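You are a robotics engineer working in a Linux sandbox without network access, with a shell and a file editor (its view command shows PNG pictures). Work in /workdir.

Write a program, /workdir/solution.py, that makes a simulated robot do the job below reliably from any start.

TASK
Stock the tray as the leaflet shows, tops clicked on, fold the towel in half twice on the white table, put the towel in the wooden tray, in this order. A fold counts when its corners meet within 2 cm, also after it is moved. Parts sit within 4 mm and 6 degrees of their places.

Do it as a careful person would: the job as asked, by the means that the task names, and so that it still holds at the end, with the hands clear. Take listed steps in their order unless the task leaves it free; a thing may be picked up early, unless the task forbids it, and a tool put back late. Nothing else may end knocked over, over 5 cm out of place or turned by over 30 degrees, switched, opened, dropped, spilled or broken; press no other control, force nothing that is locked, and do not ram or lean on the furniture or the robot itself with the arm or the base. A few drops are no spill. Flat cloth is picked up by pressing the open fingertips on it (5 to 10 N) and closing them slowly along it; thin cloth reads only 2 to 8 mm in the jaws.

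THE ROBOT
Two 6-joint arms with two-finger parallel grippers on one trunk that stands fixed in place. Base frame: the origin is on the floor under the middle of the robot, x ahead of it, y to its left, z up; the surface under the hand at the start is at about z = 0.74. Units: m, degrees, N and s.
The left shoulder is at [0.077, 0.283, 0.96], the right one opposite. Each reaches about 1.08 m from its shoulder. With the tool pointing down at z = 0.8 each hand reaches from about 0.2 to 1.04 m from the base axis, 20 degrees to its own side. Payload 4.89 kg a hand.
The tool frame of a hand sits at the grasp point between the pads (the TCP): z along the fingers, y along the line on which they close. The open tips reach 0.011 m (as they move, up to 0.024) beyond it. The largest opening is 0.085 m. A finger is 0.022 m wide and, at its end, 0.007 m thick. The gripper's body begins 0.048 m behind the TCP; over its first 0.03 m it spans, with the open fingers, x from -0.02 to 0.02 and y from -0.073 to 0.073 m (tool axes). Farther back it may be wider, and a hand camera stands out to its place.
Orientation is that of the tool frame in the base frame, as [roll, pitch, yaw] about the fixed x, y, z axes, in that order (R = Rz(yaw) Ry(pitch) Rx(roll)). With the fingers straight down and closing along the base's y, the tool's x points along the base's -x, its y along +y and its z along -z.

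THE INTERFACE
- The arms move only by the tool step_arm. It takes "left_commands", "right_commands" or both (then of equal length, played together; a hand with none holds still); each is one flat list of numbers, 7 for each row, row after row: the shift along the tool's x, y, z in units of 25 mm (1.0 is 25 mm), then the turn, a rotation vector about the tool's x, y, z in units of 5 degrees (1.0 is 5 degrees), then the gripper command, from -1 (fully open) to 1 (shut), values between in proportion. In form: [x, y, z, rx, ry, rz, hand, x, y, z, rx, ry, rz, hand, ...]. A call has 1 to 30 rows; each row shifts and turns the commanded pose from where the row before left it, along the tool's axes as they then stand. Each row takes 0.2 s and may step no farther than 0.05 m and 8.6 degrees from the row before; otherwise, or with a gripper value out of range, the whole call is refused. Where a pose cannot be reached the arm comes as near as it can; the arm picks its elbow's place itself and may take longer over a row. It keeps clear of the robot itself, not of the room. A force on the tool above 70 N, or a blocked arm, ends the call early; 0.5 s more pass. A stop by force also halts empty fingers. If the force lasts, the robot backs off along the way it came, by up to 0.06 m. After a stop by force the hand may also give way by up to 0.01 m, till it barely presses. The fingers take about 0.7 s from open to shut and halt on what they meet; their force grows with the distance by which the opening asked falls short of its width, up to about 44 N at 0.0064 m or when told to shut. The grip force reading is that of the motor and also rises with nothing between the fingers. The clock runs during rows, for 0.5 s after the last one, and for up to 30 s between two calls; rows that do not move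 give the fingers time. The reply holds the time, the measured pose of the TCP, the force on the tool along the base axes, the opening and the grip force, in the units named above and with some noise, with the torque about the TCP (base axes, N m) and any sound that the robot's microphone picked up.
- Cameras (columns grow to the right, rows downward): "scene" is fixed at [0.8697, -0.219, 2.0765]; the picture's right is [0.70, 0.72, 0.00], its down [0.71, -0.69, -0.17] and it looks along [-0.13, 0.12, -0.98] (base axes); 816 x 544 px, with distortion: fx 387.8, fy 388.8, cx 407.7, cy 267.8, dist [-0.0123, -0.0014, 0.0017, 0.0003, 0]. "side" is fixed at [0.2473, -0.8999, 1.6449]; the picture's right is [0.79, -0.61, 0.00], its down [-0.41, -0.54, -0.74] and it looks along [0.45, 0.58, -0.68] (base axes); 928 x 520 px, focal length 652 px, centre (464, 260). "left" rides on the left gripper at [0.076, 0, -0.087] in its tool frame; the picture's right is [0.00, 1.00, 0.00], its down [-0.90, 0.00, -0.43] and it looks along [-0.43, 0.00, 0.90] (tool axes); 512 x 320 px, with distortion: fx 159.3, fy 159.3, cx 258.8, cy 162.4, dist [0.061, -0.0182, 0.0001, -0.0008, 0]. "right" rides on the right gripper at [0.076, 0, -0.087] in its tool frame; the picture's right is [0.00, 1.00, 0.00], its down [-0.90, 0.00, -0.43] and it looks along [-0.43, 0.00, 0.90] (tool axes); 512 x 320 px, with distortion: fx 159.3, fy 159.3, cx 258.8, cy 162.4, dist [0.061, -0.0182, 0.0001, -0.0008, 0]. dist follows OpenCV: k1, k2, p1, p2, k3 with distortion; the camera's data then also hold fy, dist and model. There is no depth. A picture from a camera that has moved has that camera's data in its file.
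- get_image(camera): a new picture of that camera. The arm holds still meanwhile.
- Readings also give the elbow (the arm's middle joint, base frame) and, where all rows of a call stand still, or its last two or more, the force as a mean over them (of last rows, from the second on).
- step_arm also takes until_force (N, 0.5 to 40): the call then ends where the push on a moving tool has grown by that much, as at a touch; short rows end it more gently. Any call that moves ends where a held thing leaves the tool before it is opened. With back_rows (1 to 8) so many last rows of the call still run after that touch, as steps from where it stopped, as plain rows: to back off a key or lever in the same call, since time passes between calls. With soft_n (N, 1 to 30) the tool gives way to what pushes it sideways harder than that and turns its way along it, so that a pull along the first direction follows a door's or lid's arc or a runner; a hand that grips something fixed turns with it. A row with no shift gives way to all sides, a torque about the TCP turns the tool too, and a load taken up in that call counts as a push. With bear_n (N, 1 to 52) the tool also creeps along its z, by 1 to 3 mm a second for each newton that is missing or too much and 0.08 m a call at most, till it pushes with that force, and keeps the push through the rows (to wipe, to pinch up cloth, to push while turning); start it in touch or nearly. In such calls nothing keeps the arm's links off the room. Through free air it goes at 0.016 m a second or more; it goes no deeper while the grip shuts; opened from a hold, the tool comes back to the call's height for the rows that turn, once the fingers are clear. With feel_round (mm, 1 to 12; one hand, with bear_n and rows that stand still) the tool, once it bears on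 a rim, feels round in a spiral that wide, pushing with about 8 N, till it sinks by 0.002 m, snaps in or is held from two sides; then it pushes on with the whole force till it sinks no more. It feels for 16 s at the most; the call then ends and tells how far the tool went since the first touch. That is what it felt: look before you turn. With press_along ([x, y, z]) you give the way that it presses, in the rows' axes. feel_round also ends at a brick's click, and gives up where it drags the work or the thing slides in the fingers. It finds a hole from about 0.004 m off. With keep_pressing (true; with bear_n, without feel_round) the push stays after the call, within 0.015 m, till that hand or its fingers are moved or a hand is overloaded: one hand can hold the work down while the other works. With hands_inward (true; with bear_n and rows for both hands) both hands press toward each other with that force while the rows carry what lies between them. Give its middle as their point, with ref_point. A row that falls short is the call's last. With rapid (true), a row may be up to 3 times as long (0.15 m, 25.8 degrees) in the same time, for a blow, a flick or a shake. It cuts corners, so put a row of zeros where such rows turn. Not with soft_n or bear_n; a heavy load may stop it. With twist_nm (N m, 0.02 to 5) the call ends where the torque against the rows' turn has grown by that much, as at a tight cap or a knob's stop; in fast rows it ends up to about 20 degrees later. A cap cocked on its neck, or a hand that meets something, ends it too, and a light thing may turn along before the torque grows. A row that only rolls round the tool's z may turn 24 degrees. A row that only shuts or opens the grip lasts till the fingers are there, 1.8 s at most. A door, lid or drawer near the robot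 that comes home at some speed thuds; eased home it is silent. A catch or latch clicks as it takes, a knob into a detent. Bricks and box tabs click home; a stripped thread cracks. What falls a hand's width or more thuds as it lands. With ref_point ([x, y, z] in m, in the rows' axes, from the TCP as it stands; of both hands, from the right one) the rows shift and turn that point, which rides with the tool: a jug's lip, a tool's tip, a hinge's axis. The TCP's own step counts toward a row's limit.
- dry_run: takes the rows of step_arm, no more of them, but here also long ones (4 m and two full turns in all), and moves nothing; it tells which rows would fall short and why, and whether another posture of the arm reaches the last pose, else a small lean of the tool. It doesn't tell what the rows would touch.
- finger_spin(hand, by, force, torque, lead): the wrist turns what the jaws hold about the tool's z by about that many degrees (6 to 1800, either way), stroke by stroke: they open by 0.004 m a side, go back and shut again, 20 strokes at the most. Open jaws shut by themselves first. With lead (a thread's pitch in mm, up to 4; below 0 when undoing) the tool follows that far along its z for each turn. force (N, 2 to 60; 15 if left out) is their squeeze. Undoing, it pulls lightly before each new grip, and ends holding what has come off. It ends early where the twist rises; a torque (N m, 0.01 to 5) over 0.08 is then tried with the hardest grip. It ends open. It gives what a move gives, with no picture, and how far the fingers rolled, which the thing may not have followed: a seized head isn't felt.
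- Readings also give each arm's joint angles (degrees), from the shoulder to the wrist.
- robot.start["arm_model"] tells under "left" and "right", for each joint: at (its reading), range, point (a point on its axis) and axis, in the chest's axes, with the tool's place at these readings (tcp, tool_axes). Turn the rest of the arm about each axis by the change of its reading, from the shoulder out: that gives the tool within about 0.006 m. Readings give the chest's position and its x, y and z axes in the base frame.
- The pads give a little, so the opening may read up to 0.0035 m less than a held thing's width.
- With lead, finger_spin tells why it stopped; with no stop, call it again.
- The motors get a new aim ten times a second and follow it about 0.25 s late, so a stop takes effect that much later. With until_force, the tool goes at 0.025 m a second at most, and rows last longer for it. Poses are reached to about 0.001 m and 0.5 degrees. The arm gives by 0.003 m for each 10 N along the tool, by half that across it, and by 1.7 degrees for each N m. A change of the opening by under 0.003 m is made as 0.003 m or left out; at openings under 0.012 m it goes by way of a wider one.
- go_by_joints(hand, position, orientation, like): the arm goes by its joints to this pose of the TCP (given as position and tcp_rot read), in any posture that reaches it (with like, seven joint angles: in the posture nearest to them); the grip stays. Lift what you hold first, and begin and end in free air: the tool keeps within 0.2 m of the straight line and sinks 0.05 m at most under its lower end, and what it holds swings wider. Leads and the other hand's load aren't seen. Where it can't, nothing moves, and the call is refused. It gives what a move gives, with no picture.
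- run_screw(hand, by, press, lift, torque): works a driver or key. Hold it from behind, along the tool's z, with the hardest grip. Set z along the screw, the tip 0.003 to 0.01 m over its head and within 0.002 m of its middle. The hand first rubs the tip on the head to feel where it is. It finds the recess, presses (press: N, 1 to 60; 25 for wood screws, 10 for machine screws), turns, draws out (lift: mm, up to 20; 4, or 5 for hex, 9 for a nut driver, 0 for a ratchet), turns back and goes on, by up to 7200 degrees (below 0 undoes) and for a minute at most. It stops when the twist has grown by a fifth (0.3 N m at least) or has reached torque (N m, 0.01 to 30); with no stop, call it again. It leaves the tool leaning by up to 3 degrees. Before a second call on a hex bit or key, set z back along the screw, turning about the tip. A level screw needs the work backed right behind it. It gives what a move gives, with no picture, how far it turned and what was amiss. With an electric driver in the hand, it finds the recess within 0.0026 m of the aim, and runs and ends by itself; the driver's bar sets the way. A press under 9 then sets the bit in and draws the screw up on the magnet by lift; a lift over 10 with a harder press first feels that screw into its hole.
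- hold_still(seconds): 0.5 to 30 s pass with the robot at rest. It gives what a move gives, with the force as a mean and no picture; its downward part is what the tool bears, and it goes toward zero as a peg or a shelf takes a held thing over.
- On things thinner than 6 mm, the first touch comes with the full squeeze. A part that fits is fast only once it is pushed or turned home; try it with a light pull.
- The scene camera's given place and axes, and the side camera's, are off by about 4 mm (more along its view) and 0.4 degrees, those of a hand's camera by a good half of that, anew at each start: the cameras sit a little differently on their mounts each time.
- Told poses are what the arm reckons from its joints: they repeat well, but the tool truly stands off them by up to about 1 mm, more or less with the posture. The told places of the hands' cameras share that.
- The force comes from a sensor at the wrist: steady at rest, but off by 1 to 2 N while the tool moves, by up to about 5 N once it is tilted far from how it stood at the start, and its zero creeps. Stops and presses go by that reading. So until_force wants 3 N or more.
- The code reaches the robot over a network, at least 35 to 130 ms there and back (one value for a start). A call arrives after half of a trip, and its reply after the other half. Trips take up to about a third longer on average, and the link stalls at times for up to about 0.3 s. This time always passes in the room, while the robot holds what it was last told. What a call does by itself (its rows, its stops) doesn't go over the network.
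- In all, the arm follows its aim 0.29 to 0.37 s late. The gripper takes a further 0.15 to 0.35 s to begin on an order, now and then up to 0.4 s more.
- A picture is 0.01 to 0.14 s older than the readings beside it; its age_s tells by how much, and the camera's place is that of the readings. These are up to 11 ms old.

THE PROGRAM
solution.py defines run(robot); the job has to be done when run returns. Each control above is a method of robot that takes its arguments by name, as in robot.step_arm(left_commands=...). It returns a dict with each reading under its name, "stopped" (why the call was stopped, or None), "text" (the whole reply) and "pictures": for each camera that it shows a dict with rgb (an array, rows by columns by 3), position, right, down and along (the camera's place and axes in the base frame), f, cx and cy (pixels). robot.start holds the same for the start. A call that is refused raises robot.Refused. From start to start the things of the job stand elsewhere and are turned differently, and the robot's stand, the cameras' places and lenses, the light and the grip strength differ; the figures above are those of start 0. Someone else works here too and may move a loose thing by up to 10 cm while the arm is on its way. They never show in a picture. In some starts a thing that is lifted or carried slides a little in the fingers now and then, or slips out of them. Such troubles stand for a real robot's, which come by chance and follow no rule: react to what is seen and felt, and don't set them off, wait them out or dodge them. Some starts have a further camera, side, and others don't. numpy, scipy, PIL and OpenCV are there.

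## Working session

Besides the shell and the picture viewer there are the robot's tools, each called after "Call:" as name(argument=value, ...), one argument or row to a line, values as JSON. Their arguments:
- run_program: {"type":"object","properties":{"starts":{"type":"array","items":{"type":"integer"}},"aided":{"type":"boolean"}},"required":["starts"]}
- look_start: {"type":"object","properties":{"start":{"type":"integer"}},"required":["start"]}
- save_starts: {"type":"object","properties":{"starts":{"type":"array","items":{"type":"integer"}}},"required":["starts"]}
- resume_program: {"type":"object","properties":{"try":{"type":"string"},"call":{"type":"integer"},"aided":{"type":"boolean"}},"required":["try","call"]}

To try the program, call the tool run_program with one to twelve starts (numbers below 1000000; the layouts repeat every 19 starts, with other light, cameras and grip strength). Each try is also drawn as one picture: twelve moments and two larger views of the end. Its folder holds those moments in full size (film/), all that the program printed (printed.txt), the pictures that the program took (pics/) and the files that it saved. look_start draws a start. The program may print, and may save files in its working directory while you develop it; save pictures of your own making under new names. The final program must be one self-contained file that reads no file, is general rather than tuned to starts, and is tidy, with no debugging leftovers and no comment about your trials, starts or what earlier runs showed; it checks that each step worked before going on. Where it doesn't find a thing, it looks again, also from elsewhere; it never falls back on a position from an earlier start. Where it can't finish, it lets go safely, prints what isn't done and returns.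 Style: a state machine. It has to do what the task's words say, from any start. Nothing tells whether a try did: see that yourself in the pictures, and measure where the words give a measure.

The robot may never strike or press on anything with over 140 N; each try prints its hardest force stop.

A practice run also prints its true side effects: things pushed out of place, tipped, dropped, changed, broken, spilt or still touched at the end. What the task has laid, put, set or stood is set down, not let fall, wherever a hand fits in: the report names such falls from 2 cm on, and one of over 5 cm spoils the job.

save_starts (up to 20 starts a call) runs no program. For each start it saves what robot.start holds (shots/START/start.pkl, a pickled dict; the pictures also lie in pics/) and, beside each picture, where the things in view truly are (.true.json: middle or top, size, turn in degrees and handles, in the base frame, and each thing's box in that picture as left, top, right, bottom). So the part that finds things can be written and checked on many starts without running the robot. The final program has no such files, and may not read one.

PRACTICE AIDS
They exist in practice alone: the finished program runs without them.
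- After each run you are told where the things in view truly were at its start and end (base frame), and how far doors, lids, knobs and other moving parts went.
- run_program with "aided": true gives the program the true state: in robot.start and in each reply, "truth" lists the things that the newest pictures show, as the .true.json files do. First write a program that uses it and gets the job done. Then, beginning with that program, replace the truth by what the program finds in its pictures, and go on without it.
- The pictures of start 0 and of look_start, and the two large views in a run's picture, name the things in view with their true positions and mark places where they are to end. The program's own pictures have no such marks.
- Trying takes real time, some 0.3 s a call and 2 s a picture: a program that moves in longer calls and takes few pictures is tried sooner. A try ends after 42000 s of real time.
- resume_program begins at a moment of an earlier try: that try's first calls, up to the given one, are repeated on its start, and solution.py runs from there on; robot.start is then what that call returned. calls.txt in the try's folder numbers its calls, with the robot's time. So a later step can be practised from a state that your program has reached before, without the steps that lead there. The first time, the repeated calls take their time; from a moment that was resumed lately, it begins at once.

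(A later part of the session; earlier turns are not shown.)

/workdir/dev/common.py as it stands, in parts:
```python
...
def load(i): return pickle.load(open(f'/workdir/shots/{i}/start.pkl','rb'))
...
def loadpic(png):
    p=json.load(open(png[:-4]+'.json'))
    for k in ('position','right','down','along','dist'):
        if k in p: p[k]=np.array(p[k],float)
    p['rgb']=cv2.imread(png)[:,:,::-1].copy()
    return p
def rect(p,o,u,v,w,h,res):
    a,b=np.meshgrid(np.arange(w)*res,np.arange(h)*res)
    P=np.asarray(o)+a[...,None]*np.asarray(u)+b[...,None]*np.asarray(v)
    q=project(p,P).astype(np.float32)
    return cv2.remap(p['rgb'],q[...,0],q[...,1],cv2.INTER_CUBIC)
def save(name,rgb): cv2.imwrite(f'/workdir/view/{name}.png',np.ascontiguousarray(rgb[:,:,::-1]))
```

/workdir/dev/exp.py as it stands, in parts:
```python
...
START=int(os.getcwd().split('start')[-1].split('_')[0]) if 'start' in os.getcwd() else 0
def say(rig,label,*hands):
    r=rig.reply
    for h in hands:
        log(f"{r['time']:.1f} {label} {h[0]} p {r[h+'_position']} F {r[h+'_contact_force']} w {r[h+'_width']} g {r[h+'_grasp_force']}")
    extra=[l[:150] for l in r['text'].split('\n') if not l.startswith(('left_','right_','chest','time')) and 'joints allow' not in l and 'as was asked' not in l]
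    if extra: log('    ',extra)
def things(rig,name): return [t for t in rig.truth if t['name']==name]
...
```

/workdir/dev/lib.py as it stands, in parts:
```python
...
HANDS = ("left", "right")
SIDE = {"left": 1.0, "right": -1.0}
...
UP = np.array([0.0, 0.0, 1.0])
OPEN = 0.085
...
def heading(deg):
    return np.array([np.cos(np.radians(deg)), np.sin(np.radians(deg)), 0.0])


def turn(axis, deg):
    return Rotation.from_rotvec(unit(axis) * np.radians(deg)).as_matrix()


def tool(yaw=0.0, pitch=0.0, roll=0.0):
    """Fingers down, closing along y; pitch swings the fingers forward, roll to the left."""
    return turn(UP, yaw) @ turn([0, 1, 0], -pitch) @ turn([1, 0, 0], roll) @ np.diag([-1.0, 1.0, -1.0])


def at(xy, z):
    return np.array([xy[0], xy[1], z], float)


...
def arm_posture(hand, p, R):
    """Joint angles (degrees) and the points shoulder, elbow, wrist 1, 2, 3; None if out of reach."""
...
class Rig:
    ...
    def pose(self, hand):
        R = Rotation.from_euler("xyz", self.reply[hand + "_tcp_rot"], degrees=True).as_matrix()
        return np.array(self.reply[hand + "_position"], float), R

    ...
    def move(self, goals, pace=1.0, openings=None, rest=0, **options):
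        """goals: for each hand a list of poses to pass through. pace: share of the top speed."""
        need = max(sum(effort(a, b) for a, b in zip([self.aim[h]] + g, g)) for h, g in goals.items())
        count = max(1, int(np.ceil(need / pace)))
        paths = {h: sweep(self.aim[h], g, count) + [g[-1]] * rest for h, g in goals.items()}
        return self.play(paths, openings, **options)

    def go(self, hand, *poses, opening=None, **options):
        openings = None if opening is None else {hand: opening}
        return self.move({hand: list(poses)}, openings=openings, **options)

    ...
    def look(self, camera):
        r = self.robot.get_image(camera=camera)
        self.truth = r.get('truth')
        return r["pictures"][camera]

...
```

View /workdir/view/a.png

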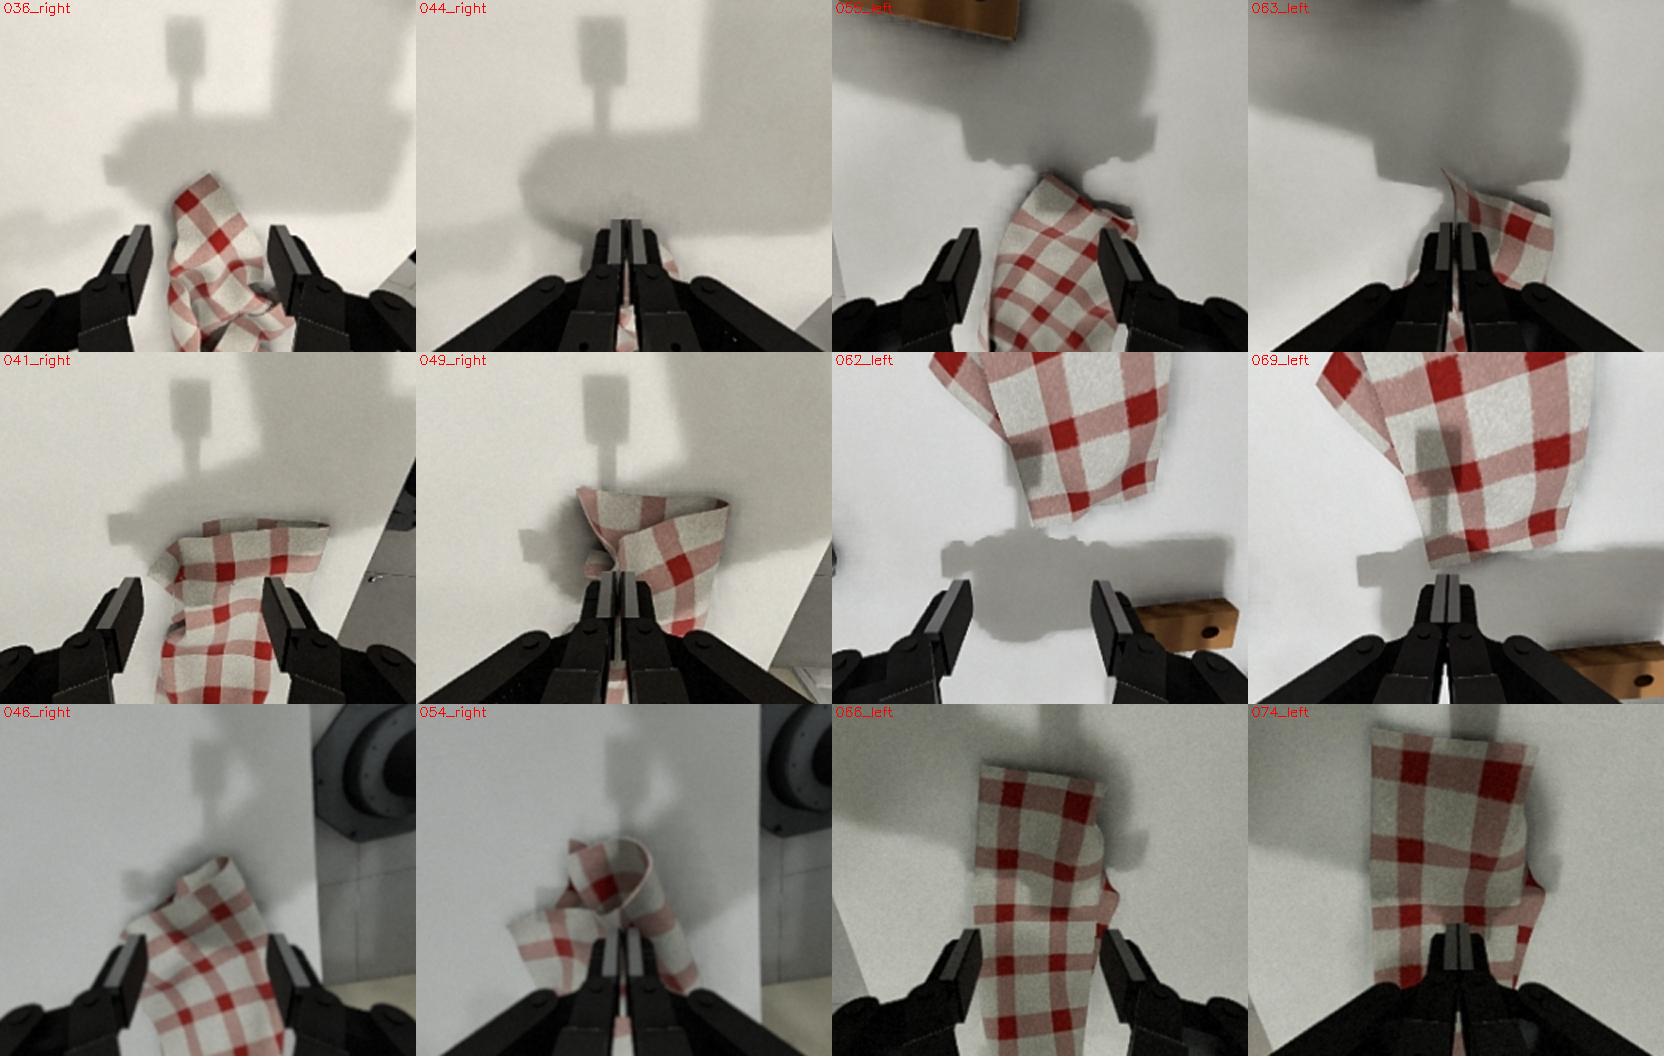

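View /workdir/view/b.png

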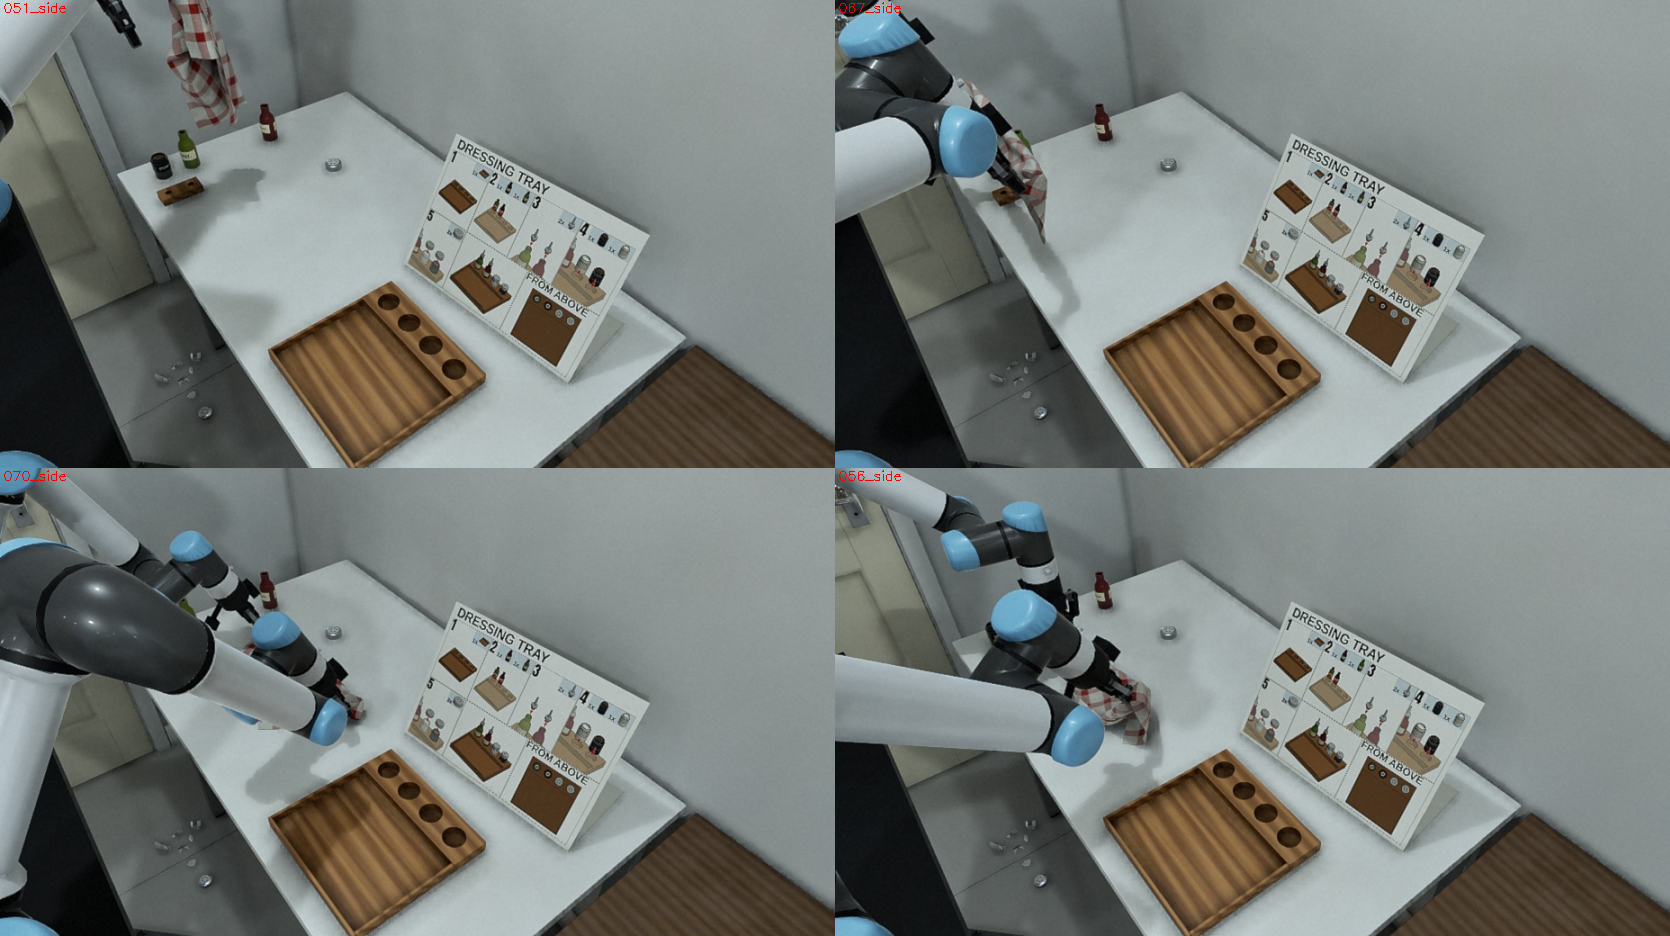

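```bash
cd /workdir
python3 - <<'EOF'
import sys; sys.path.insert(0,'dev')
from common import *
p=loadpic('runs/002_start0/pics/007_right.png')
a=rect(p,[0.41,-0.53,0.766],[0,1,0],[1,0,0],660,660,0.0005)
# wells
g=cv2.GaussianBlur(a[...,0].astype(np.float32),(0,0),1.5)
from scipy.optimize import minimize
from scipy.ndimage import map_coordinates as mc
th=np.linspace(0,2*np.pi,90,endpoint=False)
for y in (-0.461,-0.397,-0.333,-0.269):
    def f(v):
        cx,cy,r=v
        return -(mc(g,[cx+(r+2)*np.cos(th),cy+(r+2)*np.sin(th)],order=1)-mc(g,[cx+(r-2)*np.cos(th),cy+(r-2)*np.sin(th)],order=1)).mean()
    best=min(([ (x-0.41)/0.0005,(yy+0.53)/0.0005,r] for x in np.arange(0.66,0.69,0.001) for yy in np.arange(y-0.01,y+0.01,0.001) for r in (42,44,46,48)),key=f)
    v=minimize(f,best,method='Nelder-Mead').x
    print(0.41+v[0]*0.0005,-0.53+v[1]*0.0005,v[2]*0.0005)
s=load(12)['pictures']['side']
# leaflet: centre (0.925,-0.245) yaw -87
outs=[]
c=np.array([0.925,-0.245,0.74]); yaw=np.radians(-87); u=np.array([np.cos(yaw),np.sin(yaw),0]); b=np.array([-u[1],u[0],0])
s0=load(0)['pictures']['side']
def ray(p,px):
    return p['right']*(px[0]-p['cx'])/p['f']+p['down']*(px[1]-p['cy'])/p['f']+p['along']
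c=np.array([0.891,-0.38,0.74]); yaw=np.radians(-83); u=np.array([np.cos(yaw),np.sin(yaw),0]); b=np.array([-u[1],u[0],0])
for n,px,z in [('tl',(440+237/3.5,140+30/3.5),1.005),('tr',(440+987/3.5,140+425/3.5),1.005),('bl',(440+35/3.5,140+540/3.5),0.741),('br',(440+672/3.5,140+998/3.5),0.741),('foot',(440+888/3.5,140+770/3.5),0.741)]:
    d=ray(s0,px); P=s0['position']+d*(z-s0['position'][2])/d[2]
    print(n,(P-c)@u,(P-c)@b)
sc=load(3)['pictures']['scene']
f=rect(load(0)['pictures']['scene'],[0.0,0.9,0.0],[0,-1,0],[1,0,0],400,660,0.002)
save('a',np.hstack([a,f]))
EOF
```

```text
0.6680610283320834 -0.45981185594112217 0.02099255776255195
0.6684257922335477 -0.395969554625777 0.02106454708302662
0.668648870810517 -0.3320137634967847 0.02120295412478506
0.6688296200409333 -0.26800007140180837 0.021109927496549667
tl -0.21574284771432392 0.05145386730021629
tr 0.20444082872583724 0.052987984467237306
bl -0.21472520614454024 -0.097460623173557
br 0.204042015378983 -0.09262476846716303
foot 0.20330386210336548 0.09600363313647356
```

View /workdir/view/a.png

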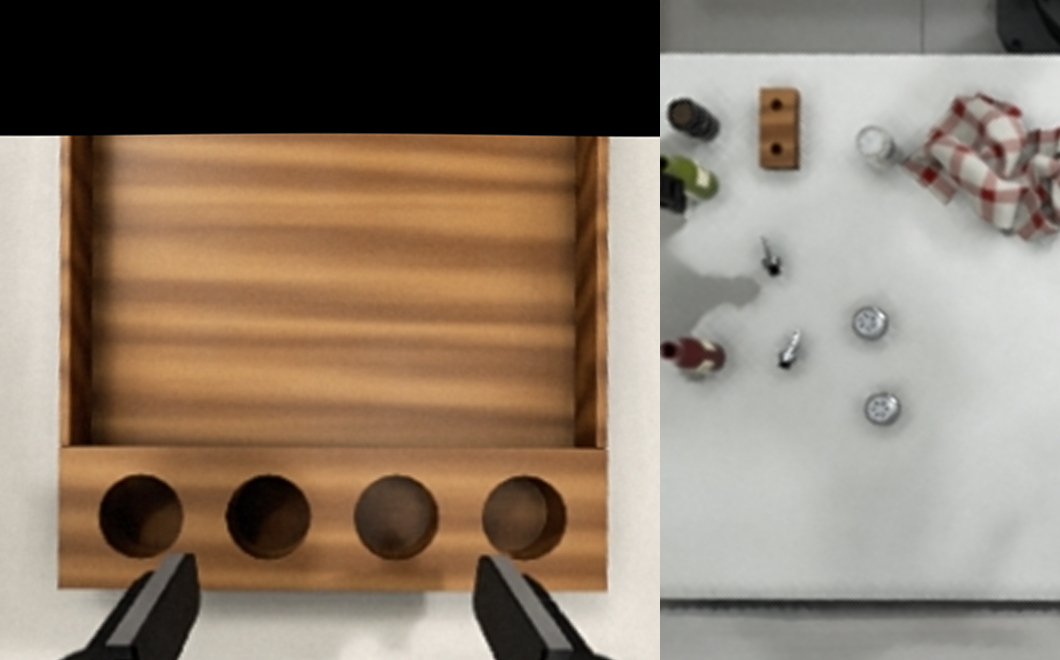

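```bash
cd /workdir
cat > dev/world.py <<'EOF'
from lib import *

def tip_reach(opening):
    """How far the fingertips stand beyond the TCP."""
    return 0.025 - 0.014 * (opening / OPEN) ** 2.4

def hand_spheres(opening):
    """The gripper, its camera and the wrist as rows of x, y, z, radius in the tool frame."""
    tip, half = tip_reach(opening), opening / 2
    finger = [(x, half + 0.004, tip - d, 0.0045) for x in (-0.0075, 0, 0.0075) for d in (0.004, 0.012)]
    finger += [(x, half + 0.006, tip - d, 0.007) for x in (-0.005, 0.005) for d in (0.022, 0.033)]
    finger += [(0, half + 0.012, tip - 0.047, 0.014), (0, 0.032 + 0.5 * half, -0.052, 0.02), (0, 0.045, -0.075, 0.022)]
    body = [(0, 0, -0.068, 0.021), (0, 0, -0.105, 0.042), (0, 0, -0.15, 0.045), (0, 0, -0.2, 0.05), (0, 0, -0.26, 0.062),
            (0.082, 0, -0.098, 0.028), (0.05, 0, -0.12, 0.015), (-0.048, 0, -0.13, 0.022)]
    return np.array(finger + [(x, -y, z, r) for x, y, z, r in finger] + body)

def box_gap(points, centre, yaw, size):
    d = np.abs((points - centre) @ turn(UP, yaw)) - np.array(size) / 2
    return np.linalg.norm(np.maximum(d, 0), axis=-1) + np.minimum(d.max(axis=-1), 0)

def post_gap(points, posts):
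    """Distance of each point to the nearest upright cylinder (rows of x, y, radius, top)."""
    posts = np.asarray(posts, float).reshape(-1, 4)
    side = np.linalg.norm(points[:, None, :2] - posts[:, :2], axis=-1) - posts[:, 2]
    over = points[:, None, 2] - posts[:, 3]
    gap = np.hypot(np.maximum(side, 0), np.maximum(over, 0)) + np.minimum(np.maximum(side, over), 0)
    return gap.min(axis=1, initial=1.0)

def reaches(hand, p, R, bend=18):
    s = arm_posture(hand, p, R)
    if s is None: return False
    q = s[0]
    return bend < q[2] < 148 and q[1] > -35 and -50 < q[3] < 255 and 18 < q[4] < 162 and abs(q[5]) < 163

def azimuth(hand, p):
    d = np.array(p[:2]) - [0.06, 0.42 * SIDE[hand]]
    return np.degrees(np.arctan2(d[1], d[0]) + SIDE[hand] * np.arcsin(0.134 / np.linalg.norm(d)))

def leaning(hand, p, yaw=None, least=0):
    """The pose at p with the given yaw, leaning outward just enough to be reached."""
    p = np.array(p, float)
    out = azimuth(hand, p)
    for lean in range(least, 91, 3):
        R = turn(heading(out - 90), lean) @ tool(out if yaw is None else yaw)
        if reaches(hand, p, R, 24): break
    return p, R
EOF
cat > solution.py <<'EOF'
import sys; sys.path.insert(0,'/workdir/dev')
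from exp import *
from world import *
import json
N=[0]
def snap(rig,cam,name):
    import pickle
    p=rig.look(cam)
    d=dict(p); d['tcp']=rig.pose(cam) if cam in HANDS else None; d['truth']=rig.truth
    pickle.dump(d,open(f'v_{name}.pkl','wb'))
def run(robot):
    rig=Rig(robot)
    x0,y0,_=things(rig,'white table')[0]['top']
    parts=[t for t in rig.truth if 'centre' in t and t['name'] not in('towel','wooden tray','leaflet','pourer holder')]
    w=np.array([x0-0.0625,y0-0.295,0])
    rig.move({'left':[(np.array([0.33,0.45,1.15]),tool(10,0))],'right':[(np.array([0.33,-0.5,1.15]),tool(-20,0))]}); say(rig,'park',*HANDS)
    snap(rig,'scene','scene')
    L=[(-0.22,0.44),(-0.02,0.44),(-0.02,0.22),(-0.22,0.20)]
    Rr=[(w+[-0.02,0,0.89],tool(0,0)),(w+[-0.04,-0.02,0.90],tool(80,0)),(w+[-0.04,0.02,0.90],tool(-80,0)),(w+[-0.05,0,0.88],tool(0,35))]
    for i in range(4):
        rig.move({'left':[leaning('left',[x0+L[i][0],y0+L[i][1],0.96],0)],'right':[Rr[i]]},rest=1); say(rig,'view',*HANDS)
        snap(rig,'left',f'survey{i}'); snap(rig,'right',f'cal{i}')
    rig.move({'left':[leaning('left',[x0-0.17,y0-0.12,0.93],-45,15)],'right':[(np.array([0.4,-0.55,1.1]),tool(-20,0))]},rest=1); say(rig,'view',*HANDS)
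    snap(rig,'left','calleft')
    posts=[[*t['centre'][:2],0.025,t['foot_top_z'][1]] for t in parts]+[[*things(rig,'towel')[0]['centre'][:2],0.13,0.82]] if things(rig,'towel') else []
    for k,t in enumerate(parts):
        c=np.array(t['centre']); top=t['foot_top_z'][1]
        for nm,pitch,off in (('near',0,[0.02,0,0.06]),('side',50,[0.0,0,0.035])):
            p=at(c,top)+off
            p,R=leaning('left',p,None,pitch)
            S=hand_spheres(0.085); P=S[:,:3]@R.T+p
            if (post_gap(P,posts)-S[:,3]).min()<0.008 or (P[:,2]-S[:,3]).min()<0.77 or not reaches('left',p,R) or (nm=='side' and (c[0]<0.72 or START%2==0)): continue
            rig.go('left',(at(rig.aim['left'][0],0.92),rig.aim['left'][1]),leaning('left',at(p,0.92),None,pitch),(p,R),rest=1); say(rig,nm,'left')
            snap(rig,'left',f"{nm}_{t['name'].split()[0]}_{k}")
EOF
```

```text
(no output)
```

Call:
run_program(
  starts=[1,2,3,4,7,9,11,12,15,18],
  aided=true,
)

```text
start 1: the program ran to its end; ended at 46 s after 32 calls; force stops 0; side effects: none; picture: runs/005_start1/film.png
truly, at the start (base frame, m): oil cruet middle [0.703, 0.537, 0.791], turned 29.0 degrees; vinegar cruet middle [0.661, 0.291, 0.791], turned 114.0 degrees; salt shaker middle [0.627, 0.528, 0.77], turned 64.0 degrees; pepper shaker middle [0.926, 0.526, 0.77], turned -91.0 degrees; pourer middle [0.669, 0.357, 0.75], turned -114.0 degrees; pourer middle [0.566, 0.343, 0.75], turned 164.0 degrees; shaker top middle [0.793, 0.456, 0.748], turned 33.0 degrees; shaker top middle [0.874, 0.35, 0.748], turned -27.0 degrees; towel middle [0.723, 0.095, 0.76], its own corners [[0.738, -0.029, 0.741], [0.795, 0.055, 0.741], [0.803, 0.218, 0.741], [0.573, 0.114, 0.742]], 29% lying open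; white table top [0.884, 0.03, 0.74], turned -90.0 degrees; wooden tray top [0.685, -0.265, 0.746], turned -90.0 degrees; pourer holder middle [0.634, 0.445, 0.75], turned -90.0 degrees; wooden tray middle [0.719, -0.265, 0.753], turned -90.0 degrees
truly, at the end (base frame, m): oil cruet middle [0.703, 0.537, 0.791], turned 29.0 degrees; vinegar cruet middle [0.661, 0.291, 0.791], turned 114.0 degrees; salt shaker middle [0.627, 0.528, 0.77], turned 64.0 degrees; pepper shaker middle [0.926, 0.526, 0.77], turned -91.0 degrees; pourer middle [0.669, 0.357, 0.75], turned -114.0 degrees; pourer middle [0.566, 0.343, 0.75], turned 164.0 degrees; shaker top middle [0.793, 0.456, 0.748], turned 33.0 degrees; shaker top middle [0.874, 0.35, 0.748], turned -27.0 degrees; towel middle [0.723, 0.095, 0.76], its own corners [[0.738, -0.029, 0.741], [0.795, 0.055, 0.741], [0.803, 0.218, 0.741], [0.573, 0.114, 0.742]], 29% lying open; white table top [0.884, 0.03, 0.74], turned -90.0 degrees; wooden tray top [0.685, -0.265, 0.746], turned -90.0 degrees; pourer holder middle [0.634, 0.445, 0.75], turned -90.0 degrees

start 2: the program ran to its end; ended at 46 s after 32 calls; force stops 0; side effects: none; picture: runs/005_start2/film.png
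truly, at the start (base frame, m): oil cruet middle [0.555, 0.452, 0.791], turned -127.0 degrees; vinegar cruet middle [0.92, 0.374, 0.791], turned -145.0 degrees; salt shaker middle [0.588, 0.199, 0.77], turned 171.0 degrees; pepper shaker middle [0.856, 0.11, 0.77], turned -84.0 degrees; pourer middle [0.682, 0.295, 0.75], turned 122.0 degrees; pourer middle [0.499, 0.134, 0.75], turned 146.0 degrees; shaker top middle [0.757, 0.39, 0.748], turned -17.0 degrees; shaker top middle [0.907, 0.178, 0.748], turned -113.0 degrees; towel middle [0.685, 0.065, 0.76], its own corners [[0.65, -0.068, 0.741], [0.744, -0.038, 0.744], [0.811, 0.178, 0.756], [0.558, 0.149, 0.741]], 33% lying open; white table top [0.834, -0.07, 0.74], turned -90.0 degrees; wooden tray top [0.635, -0.365, 0.746], turned -90.0 degrees; pourer holder middle [0.584, 0.345, 0.75], turned -90.0 degrees; wooden tray middle [0.669, -0.365, 0.753], turned -90.0 degrees; leaflet middle [0.996, -0.181, 0.873], turned -102.0 degrees
truly, at the end (base frame, m): oil cruet middle [0.555, 0.452, 0.791], turned -127.0 degrees; vinegar cruet middle [0.92, 0.374, 0.791], turned -145.0 degrees; salt shaker middle [0.588, 0.199, 0.77], turned 171.0 degrees; pepper shaker middle [0.856, 0.11, 0.77], turned -84.0 degrees; pourer middle [0.682, 0.295, 0.75], turned 122.0 degrees; pourer middle [0.499, 0.134, 0.75], turned 146.0 degrees; shaker top middle [0.757, 0.39, 0.748], turned -17.0 degrees; shaker top middle [0.907, 0.178, 0.748], turned -113.0 degrees; towel middle [0.685, 0.065, 0.76], its own corners [[0.65, -0.068, 0.741], [0.744, -0.038, 0.744], [0.811, 0.178, 0.756], [0.558, 0.149, 0.741]], 33% lying open; white table top [0.834, -0.07, 0.74], turned -90.0 degrees; wooden tray top [0.635, -0.365, 0.746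], turned -90.0 degrees; leaflet middle [0.996, -0.181, 0.873], turned -102.0 degrees; pourer holder middle [0.584, 0.345, 0.75], turned -90.0 degrees

start 3: the program ran to its end; ended at 45 s after 34 calls; force stops 0; side effects: none; picture: runs/005_start3/film.png
truly, at the start (base frame, m): oil cruet middle [0.581, 0.152, 0.791], turned 176.0 degrees; vinegar cruet middle [0.51, 0.206, 0.791], turned -77.0 degrees; salt shaker middle [0.926, 0.135, 0.77], turned -90.0 degrees; pepper shaker middle [0.507, 0.385, 0.77], turned 2.0 degrees; pourer middle [0.601, 0.436, 0.75], turned 146.0 degrees; pourer middle [0.438, 0.206, 0.75], turned -179.0 degrees; shaker top middle [0.816, 0.172, 0.748], turned 141.0 degrees; shaker top middle [0.816, 0.328, 0.748], turned 159.0 degrees; towel middle [0.581, -0.039, 0.763], its own corners [[0.563, -0.152, 0.741], [0.649, -0.088, 0.741], [0.644, 0.097, 0.769], [0.516, -0.048, 0.743]], 23% lying open; white table top [0.784, -0.12, 0.74], turned -90.0 degrees; wooden tray top [0.585, -0.415, 0.746], turned -90.0 degrees; pourer holder middle [0.534, 0.295, 0.75], turned -90.0 degrees; wooden tray middle [0.619, -0.415, 0.753], turned -90.0 degrees; leaflet middle [0.91, -0.223, 0.873], turned -90.0 degrees
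truly, at the end (base frame, m): oil cruet middle [0.581, 0.152, 0.791], turned 176.0 degrees; vinegar cruet middle [0.51, 0.206, 0.791], turned -77.0 degrees; salt shaker middle [0.926, 0.135, 0.77], turned -90.0 degrees; pepper shaker middle [0.507, 0.385, 0.77], turned 2.0 degrees; pourer middle [0.601, 0.436, 0.75], turned 146.0 degrees; pourer middle [0.438, 0.206, 0.75], turned -179.0 degrees; shaker top middle [0.816, 0.172, 0.748], turned 141.0 degrees; shaker top middle [0.816, 0.328, 0.748], turned 159.0 degrees; towel middle [0.581, -0.039, 0.763], its own corners [[0.563, -0.152, 0.741], [0.649, -0.088, 0.741], [0.644, 0.097, 0.769], [0.516, -0.048, 0.743]], 23% lying open; white table top [0.784, -0.12, 0.74], turned -90.0 degrees; wooden tray top [0.585, -0.415, 0.746], turned -90.0 degrees; pourer holder middle [0.534, 0.295, 0.75], turned -90.0 degrees; wooden tray middle [0.619, -0.415, 0.753], turned -90.0 degrees

start 4: the program ran to its end; ended at 37 s after 30 calls; force stops 0; side effects: none; picture: runs/005_start4/film.png
truly, at the start (base frame, m): oil cruet middle [0.602, 0.477, 0.791], turned -80.0 degrees; vinegar cruet middle [0.499, 0.46, 0.791], turned 173.0 degrees; salt shaker middle [0.582, 0.262, 0.77], turned -114.0 degrees; pepper shaker middle [0.693, 0.353, 0.77], turned -42.0 degrees; pourer middle [0.856, 0.389, 0.75], turned 81.0 degrees; pourer middle [0.545, 0.171, 0.75], turned -101.0 degrees; shaker top middle [0.889, 0.303, 0.748], turned 97.0 degrees; shaker top middle [0.685, 0.443, 0.748], turned 15.0 degrees; towel middle [0.646, 0.129, 0.764], its own corners [[0.593, 0.023, 0.741], [0.687, 0.07, 0.741], [0.771, 0.226, 0.758], [0.618, 0.157, 0.778]], 24% lying open; white table top [0.784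, -0.02, 0.74], turned -90.0 degrees; wooden tray top [0.585, -0.315, 0.746], turned -90.0 degrees; pourer holder middle [0.534, 0.395, 0.75], turned -90.0 degrees; wooden tray middle [0.619, -0.315, 0.753], turned -90.0 degrees; leaflet middle [0.94, -0.281, 0.873], turned -103.0 degrees
truly, at the end (base frame, m): oil cruet middle [0.602, 0.477, 0.791], turned -80.0 degrees; vinegar cruet middle [0.499, 0.46, 0.791], turned 173.0 degrees; salt shaker middle [0.582, 0.262, 0.77], turned -114.0 degrees; pepper shaker middle [0.693, 0.353, 0.77], turned -42.0 degrees; pourer middle [0.856, 0.389, 0.75], turned 81.0 degrees; pourer middle [0.545, 0.171, 0.75], turned -101.0 degrees; shaker top middle [0.889, 0.303, 0.748], turned 97.0 degrees; shaker top middle [0.685, 0.443, 0.748], turned 15.0 degrees; towel middle [0.646, 0.129, 0.764], its own corners [[0.593, 0.023, 0.741], [0.687, 0.07, 0.741], [0.771, 0.226, 0.758], [0.618, 0.157, 0.778]], 24% lying open; white table top [0.784, -0.02, 0.74], turned -90.0 degrees; wooden tray top [0.585, -0.315, 0.746], turned -90.0 degrees; pourer holder middle [0.534, 0.395, 0.75], turned -90.0 degrees

start 7: the program ran to its end; ended at 45 s after 32 calls; force stops 0; side effects: none; picture: runs/005_start7/film.png
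truly, at the start (base frame, m): oil cruet middle [0.682, 0.476, 0.791], turned -171.0 degrees; vinegar cruet middle [1.092, 0.124, 0.791], turned -23.0 degrees; salt shaker middle [0.679, 0.099, 0.77], turned -128.0 degrees; pepper shaker middle [0.924, 0.233, 0.77], turned -47.0 degrees; pourer middle [0.633, 0.27, 0.75], turned -118.0 degrees; pourer middle [0.767, 0.473, 0.75], turned -166.0 degrees; shaker top middle [0.748, 0.265, 0.748], turned 127.0 degrees; shaker top middle [0.915, 0.335, 0.748], turned 39.0 degrees; towel middle [0.791, 0.012, 0.762], its own corners [[0.776, -0.121, 0.741], [0.851, -0.051, 0.741], [0.875, 0.16, 0.741], [0.653, 0.069, 0.794]], 31% lying open; white table top [0.934, -0.07, 0.74], turned -90.0 degrees; wooden tray top [0.735, -0.365, 0.746], turned -90.0 degrees; pourer holder middle [0.684, 0.345, 0.75], turned -90.0 degrees; wooden tray middle [0.769, -0.365, 0.753], turned -90.0 degrees
truly, at the end (base frame, m): oil cruet middle [0.682, 0.476, 0.791], turned -171.0 degrees; vinegar cruet middle [1.092, 0.124, 0.791], turned -23.0 degrees; salt shaker middle [0.679, 0.099, 0.77], turned -128.0 degrees; pepper shaker middle [0.924, 0.233, 0.77], turned -47.0 degrees; pourer middle [0.633, 0.27, 0.75], turned -118.0 degrees; pourer middle [0.767, 0.473, 0.75], turned -166.0 degrees; shaker top middle [0.748, 0.265, 0.748], turned 127.0 degrees; shaker top middle [0.915, 0.335, 0.748], turned 39.0 degrees; towel middle [0.791, 0.012, 0.762], its own corners [[0.776, -0.121, 0.741], [0.851, -0.051, 0.741], [0.875, 0.16, 0.741], [0.653, 0.069, 0.794]], 31% lying open; white table top [0.934, -0.07, 0.74], turned -90.0 degrees; wooden tray top [0.735, -0.365, 0.746], turned -90.0 degrees; pourer holder middle [0.684, 0.345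, 0.75], turned -90.0 degrees

start 9: the program ran to its end; ended at 44 s after 34 calls; force stops 0; side effects: none; picture: runs/005_start9/film.png
truly, at the start (base frame, m): oil cruet middle [0.83, 0.337, 0.791], turned 92.0 degrees; vinegar cruet middle [0.681, 0.472, 0.791], turned 63.0 degrees; salt shaker middle [0.602, 0.474, 0.77], turned -18.0 degrees; pepper shaker middle [0.757, 0.24, 0.77], turned -92.0 degrees; pourer middle [0.646, 0.274, 0.75], turned -176.0 degrees; pourer middle [0.596, 0.224, 0.75], turned 155.0 degrees; shaker top middle [0.931, 0.206, 0.748], turned 152.0 degrees; shaker top middle [0.855, 0.427, 0.748], turned 78.0 degrees; towel middle [0.761, 0.097, 0.762], its own corners [[0.732, -0.023, 0.768], [0.805, 0.029, 0.741], [0.865, 0.2, 0.741], [0.629, 0.193, 0.742]], 28% lying open; white table top [0.884, -0.07, 0.74], turned -90.0 degrees; wooden tray top [0.685, -0.365, 0.746], turned -90.0 degrees; pourer holder middle [0.634, 0.345, 0.75], turned -90.0 degrees; wooden tray middle [0.719, -0.365, 0.753], turned -90.0 degrees
truly, at the end (base frame, m): oil cruet middle [0.83, 0.337, 0.791], turned 92.0 degrees; vinegar cruet middle [0.681, 0.472, 0.791], turned 63.0 degrees; salt shaker middle [0.602, 0.474, 0.77], turned -18.0 degrees; pepper shaker middle [0.757, 0.24, 0.77], turned -92.0 degrees; pourer middle [0.646, 0.274, 0.75], turned -176.0 degrees; pourer middle [0.596, 0.224, 0.75], turned 155.0 degrees; shaker top middle [0.931, 0.206, 0.748], turned 152.0 degrees; shaker top middle [0.855, 0.427, 0.748], turned 78.0 degrees; towel middle [0.761, 0.097, 0.762], its own corners [[0.732, -0.023, 0.768], [0.805, 0.029, 0.741], [0.865, 0.2, 0.741], [0.629, 0.193, 0.742]], 28% lying open; white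 table top [0.884, -0.07, 0.74], turned -90.0 degrees; wooden tray top [0.685, -0.365, 0.746], turned -90.0 degrees; pourer holder middle [0.634, 0.345, 0.75], turned -90.0 degrees

start 11: the program ran to its end; ended at 44 s after 34 calls; force stops 0; side effects: none; picture: runs/005_start11/film.png
truly, at the start (base frame, m): oil cruet middle [0.589, -0.002, 0.791], turned 178.0 degrees; vinegar cruet middle [0.716, 0.213, 0.791], turned 112.0 degrees; salt shaker middle [0.601, 0.193, 0.77], turned -156.0 degrees; pepper shaker middle [0.978, 0.245, 0.77], turned -63.0 degrees; pourer middle [0.583, 0.411, 0.75], turned 151.0 degrees; pourer middle [0.882, 0.254, 0.75], turned 8.0 degrees; shaker top middle [0.803, 0.297, 0.748], turned -170.0 degrees; shaker top middle [0.72, 0.305, 0.748], turned -45.0 degrees; towel middle [0.731, -0.011, 0.762], its own corners [[0.664, -0.118, 0.741], [0.763, -0.12, 0.748], [0.828, 0.11, 0.77], [0.638, 0.068, 0.743]], 25% lying open; white table top [0.834, -0.12, 0.74], turned -90.0 degrees; wooden tray top [0.635, -0.415, 0.746], turned -90.0 degrees; wooden tray middle [0.669, -0.415, 0.753], turned -90.0 degrees; pourer holder middle [0.584, 0.295, 0.75], turned -90.0 degrees
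truly, at the end (base frame, m): oil cruet middle [0.589, -0.002, 0.791], turned 178.0 degrees; vinegar cruet middle [0.716, 0.213, 0.791], turned 112.0 degrees; salt shaker middle [0.601, 0.193, 0.77], turned -156.0 degrees; pepper shaker middle [0.978, 0.245, 0.77], turned -63.0 degrees; pourer middle [0.583, 0.411, 0.75], turned 151.0 degrees; pourer middle [0.882, 0.254, 0.75], turned 8.0 degrees; shaker top middle [0.803, 0.297, 0.748], turned -170.0 degrees; shaker top middle [0.72, 0.305, 0.748], turned -45.0 degrees; towel middle [0.731, -0.011, 0.762], its own corners [[0.664, -0.118, 0.741], [0.763, -0.12, 0.748], [0.828, 0.11, 0.77], [0.638, 0.068, 0.743]], 25% lying open; white table top [0.834, -0.12, 0.74], turned -90.0 degrees; wooden tray top [0.635, -0.415, 0.746], turned -90.0 degrees; pourer holder middle [0.584, 0.295, 0.75], turned -90.0 degrees

start 12: the program ran to its end; ended at 43 s after 32 calls; force stops 0; side effects: none; picture: runs/005_start12/film.png
truly, at the start (base frame, m): oil cruet middle [0.489, 0.054, 0.791], turned -68.0 degrees; vinegar cruet middle [0.69, 0.225, 0.791], turned 166.0 degrees; salt shaker middle [0.631, 0.333, 0.77], turned 21.0 degrees; pepper shaker middle [0.495, 0.217, 0.77], turned -127.0 degrees; pourer middle [0.467, 0.309, 0.75], turned -150.0 degrees; pourer middle [0.781, 0.265, 0.75], turned 140.0 degrees; shaker top middle [0.846, 0.372, 0.748], turned -134.0 degrees; shaker top middle [0.493, 0.387, 0.748], turned 7.0 degrees; towel middle [0.635, -0.045, 0.762], its own corners [[0.573, -0.157, 0.741], [0.661, -0.163, 0.744], [0.748, 0.086, 0.761], [0.543, 0.052, 0.742]], 28% lying open; white table top [0.784, -0.12, 0.74], turned -90.0 degrees; wooden tray top [0.585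, -0.415, 0.746], turned -90.0 degrees; pourer holder middle [0.534, 0.295, 0.75], turned -90.0 degrees; wooden tray middle [0.619, -0.415, 0.753], turned -90.0 degrees; leaflet middle [0.925, -0.245, 0.873], turned -87.0 degrees
truly, at the end (base frame, m): oil cruet middle [0.489, 0.054, 0.791], turned -68.0 degrees; vinegar cruet middle [0.69, 0.225, 0.791], turned 166.0 degrees; salt shaker middle [0.631, 0.333, 0.77], turned 21.0 degrees; pepper shaker middle [0.495, 0.217, 0.77], turned -127.0 degrees; pourer middle [0.467, 0.309, 0.75], turned -150.0 degrees; pourer middle [0.781, 0.265, 0.75], turned 140.0 degrees; shaker top middle [0.846, 0.372, 0.748], turned -134.0 degrees; shaker top middle [0.493, 0.387, 0.748], turned 7.0 degrees; towel middle [0.635, -0.045, 0.762], its own corners [[0.573, -0.157, 0.741], [0.661, -0.163, 0.744], [0.748, 0.086, 0.761], [0.543, 0.052, 0.742]], 28% lying open; white table top [0.784, -0.12, 0.74], turned -90.0 degrees; wooden tray top [0.585, -0.415, 0.746], turned -90.0 degrees; pourer holder middle [0.534, 0.295, 0.75], turned -90.0 degrees; wooden tray middle [0.619, -0.415, 0.753], turned -90.0 degrees
truly, parts that move: door lever turns from 0 (shut) to 40 (open) degrees: -0 at the start, -0 to -0 on the way, -0 at the end

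start 15: the program ran to its end; ended at 48 s after 36 calls; force stops 0; side effects: none; picture: runs/005_start15/film.png
truly, at the start (base frame, m): oil cruet middle [0.985, 0.318, 0.791], turned 157.0 degrees; vinegar cruet middle [0.879, 0.341, 0.791], turned 140.0 degrees; salt shaker middle [0.671, 0.272, 0.77], turned 28.0 degrees; pepper shaker middle [0.595, 0.081, 0.77], turned -128.0 degrees; pourer middle [0.578, 0.414, 0.75], turned 147.0 degrees; pourer middle [0.883, 0.204, 0.751], turned -84.0 degrees; shaker top middle [0.675, 0.444, 0.748], turned -48.0 degrees; shaker top middle [0.799, 0.376, 0.748], turned 57.0 degrees; towel middle [0.763, 0.07, 0.761], its own corners [[0.723, -0.056, 0.741], [0.802, 0.004, 0.741], [0.87, 0.182, 0.741], [0.704, 0.091, 0.777]], 27% lying open; white table top [0.884, -0.07, 0.74], turned -90.0 degrees; wooden tray top [0.685, -0.365, 0.746], turned -90.0 degrees; pourer holder middle [0.634, 0.345, 0.75], turned -90.0 degrees; wooden tray middle [0.719, -0.365, 0.753], turned -90.0 degrees
truly, at the end (base frame, m): oil cruet middle [0.985, 0.318, 0.791], turned 157.0 degrees; vinegar cruet middle [0.879, 0.341, 0.791], turned 140.0 degrees; salt shaker middle [0.671, 0.272, 0.77], turned 28.0 degrees; pepper shaker middle [0.595, 0.081, 0.77], turned -128.0 degrees; pourer middle [0.578, 0.414, 0.75], turned 147.0 degrees; pourer middle [0.883, 0.204, 0.751], turned -84.0 degrees; shaker top middle [0.675, 0.444, 0.748], turned -48.0 degrees; shaker top middle [0.799, 0.376, 0.748], turned 57.0 degrees; towel middle [0.763, 0.07, 0.761], its own corners [[0.723, -0.056, 0.741], [0.802, 0.004, 0.741], [0.87, 0.182, 0.741], [0.704, 0.091, 0.777]], 27% lying open; white table top [0.884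, -0.07, 0.74], turned -90.0 degrees; wooden tray top [0.685, -0.365, 0.746], turned -90.0 degrees; pourer holder middle [0.634, 0.345, 0.75], turned -90.0 degrees

start 18: the program ran to its end; ended at 44 s after 32 calls; force stops 0; side effects: none; picture: runs/005_start18/film.png
truly, at the start (base frame, m): oil cruet middle [0.617, 0.049, 0.791], turned 135.0 degrees; vinegar cruet middle [0.907, 0.076, 0.791], turned -123.0 degrees; salt shaker middle [0.648, 0.143, 0.77], turned -16.0 degrees; pepper shaker middle [0.971, 0.366, 0.77], turned -43.0 degrees; pourer middle [0.588, 0.314, 0.75], turned 127.0 degrees; pourer middle [0.938, 0.266, 0.75], turned 130.0 degrees; shaker top middle [0.746, 0.347, 0.748], turned -46.0 degrees; shaker top middle [0.867, 0.183, 0.748], turned 162.0 degrees; towel middle [0.763, 0.02, 0.761], its own corners [[0.723, -0.106, 0.741], [0.802, -0.047, 0.741], [0.87, 0.131, 0.741], [0.704, 0.04, 0.777]], 27% lying open; white table top [0.884, -0.12, 0.74], turned -90.0 degrees; wooden tray top [0.685, -0.415, 0.746], turned -90.0 degrees; pourer holder middle [0.648, 0.298, 0.75], turned -92.0 degrees; wooden tray middle [0.719, -0.415, 0.753], turned -90.0 degrees
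truly, at the end (base frame, m): oil cruet middle [0.617, 0.049, 0.791], turned 135.0 degrees; vinegar cruet middle [0.907, 0.076, 0.791], turned -123.0 degrees; salt shaker middle [0.648, 0.143, 0.77], turned -16.0 degrees; pepper shaker middle [0.971, 0.366, 0.77], turned -43.0 degrees; pourer middle [0.588, 0.314, 0.75], turned 127.0 degrees; pourer middle [0.938, 0.266, 0.75], turned 130.0 degrees; shaker top middle [0.746, 0.347, 0.748], turned -46.0 degrees; shaker top middle [0.867, 0.183, 0.748], turned 162.0 degrees; towel middle [0.763, 0.02, 0.761], its own corners [[0.723, -0.106, 0.741], [0.802, -0.047, 0.741], [0.87, 0.131, 0.741], [0.704, 0.04, 0.777]], 27% lying open; white table top [0.884, -0.12, 0.74], turned -90.0 degrees; wooden tray top [0.685, -0.415, 0.746], turned -90.0 degrees; pourer holder middle [0.648, 0.298, 0.75], turned -92.0 degrees
```

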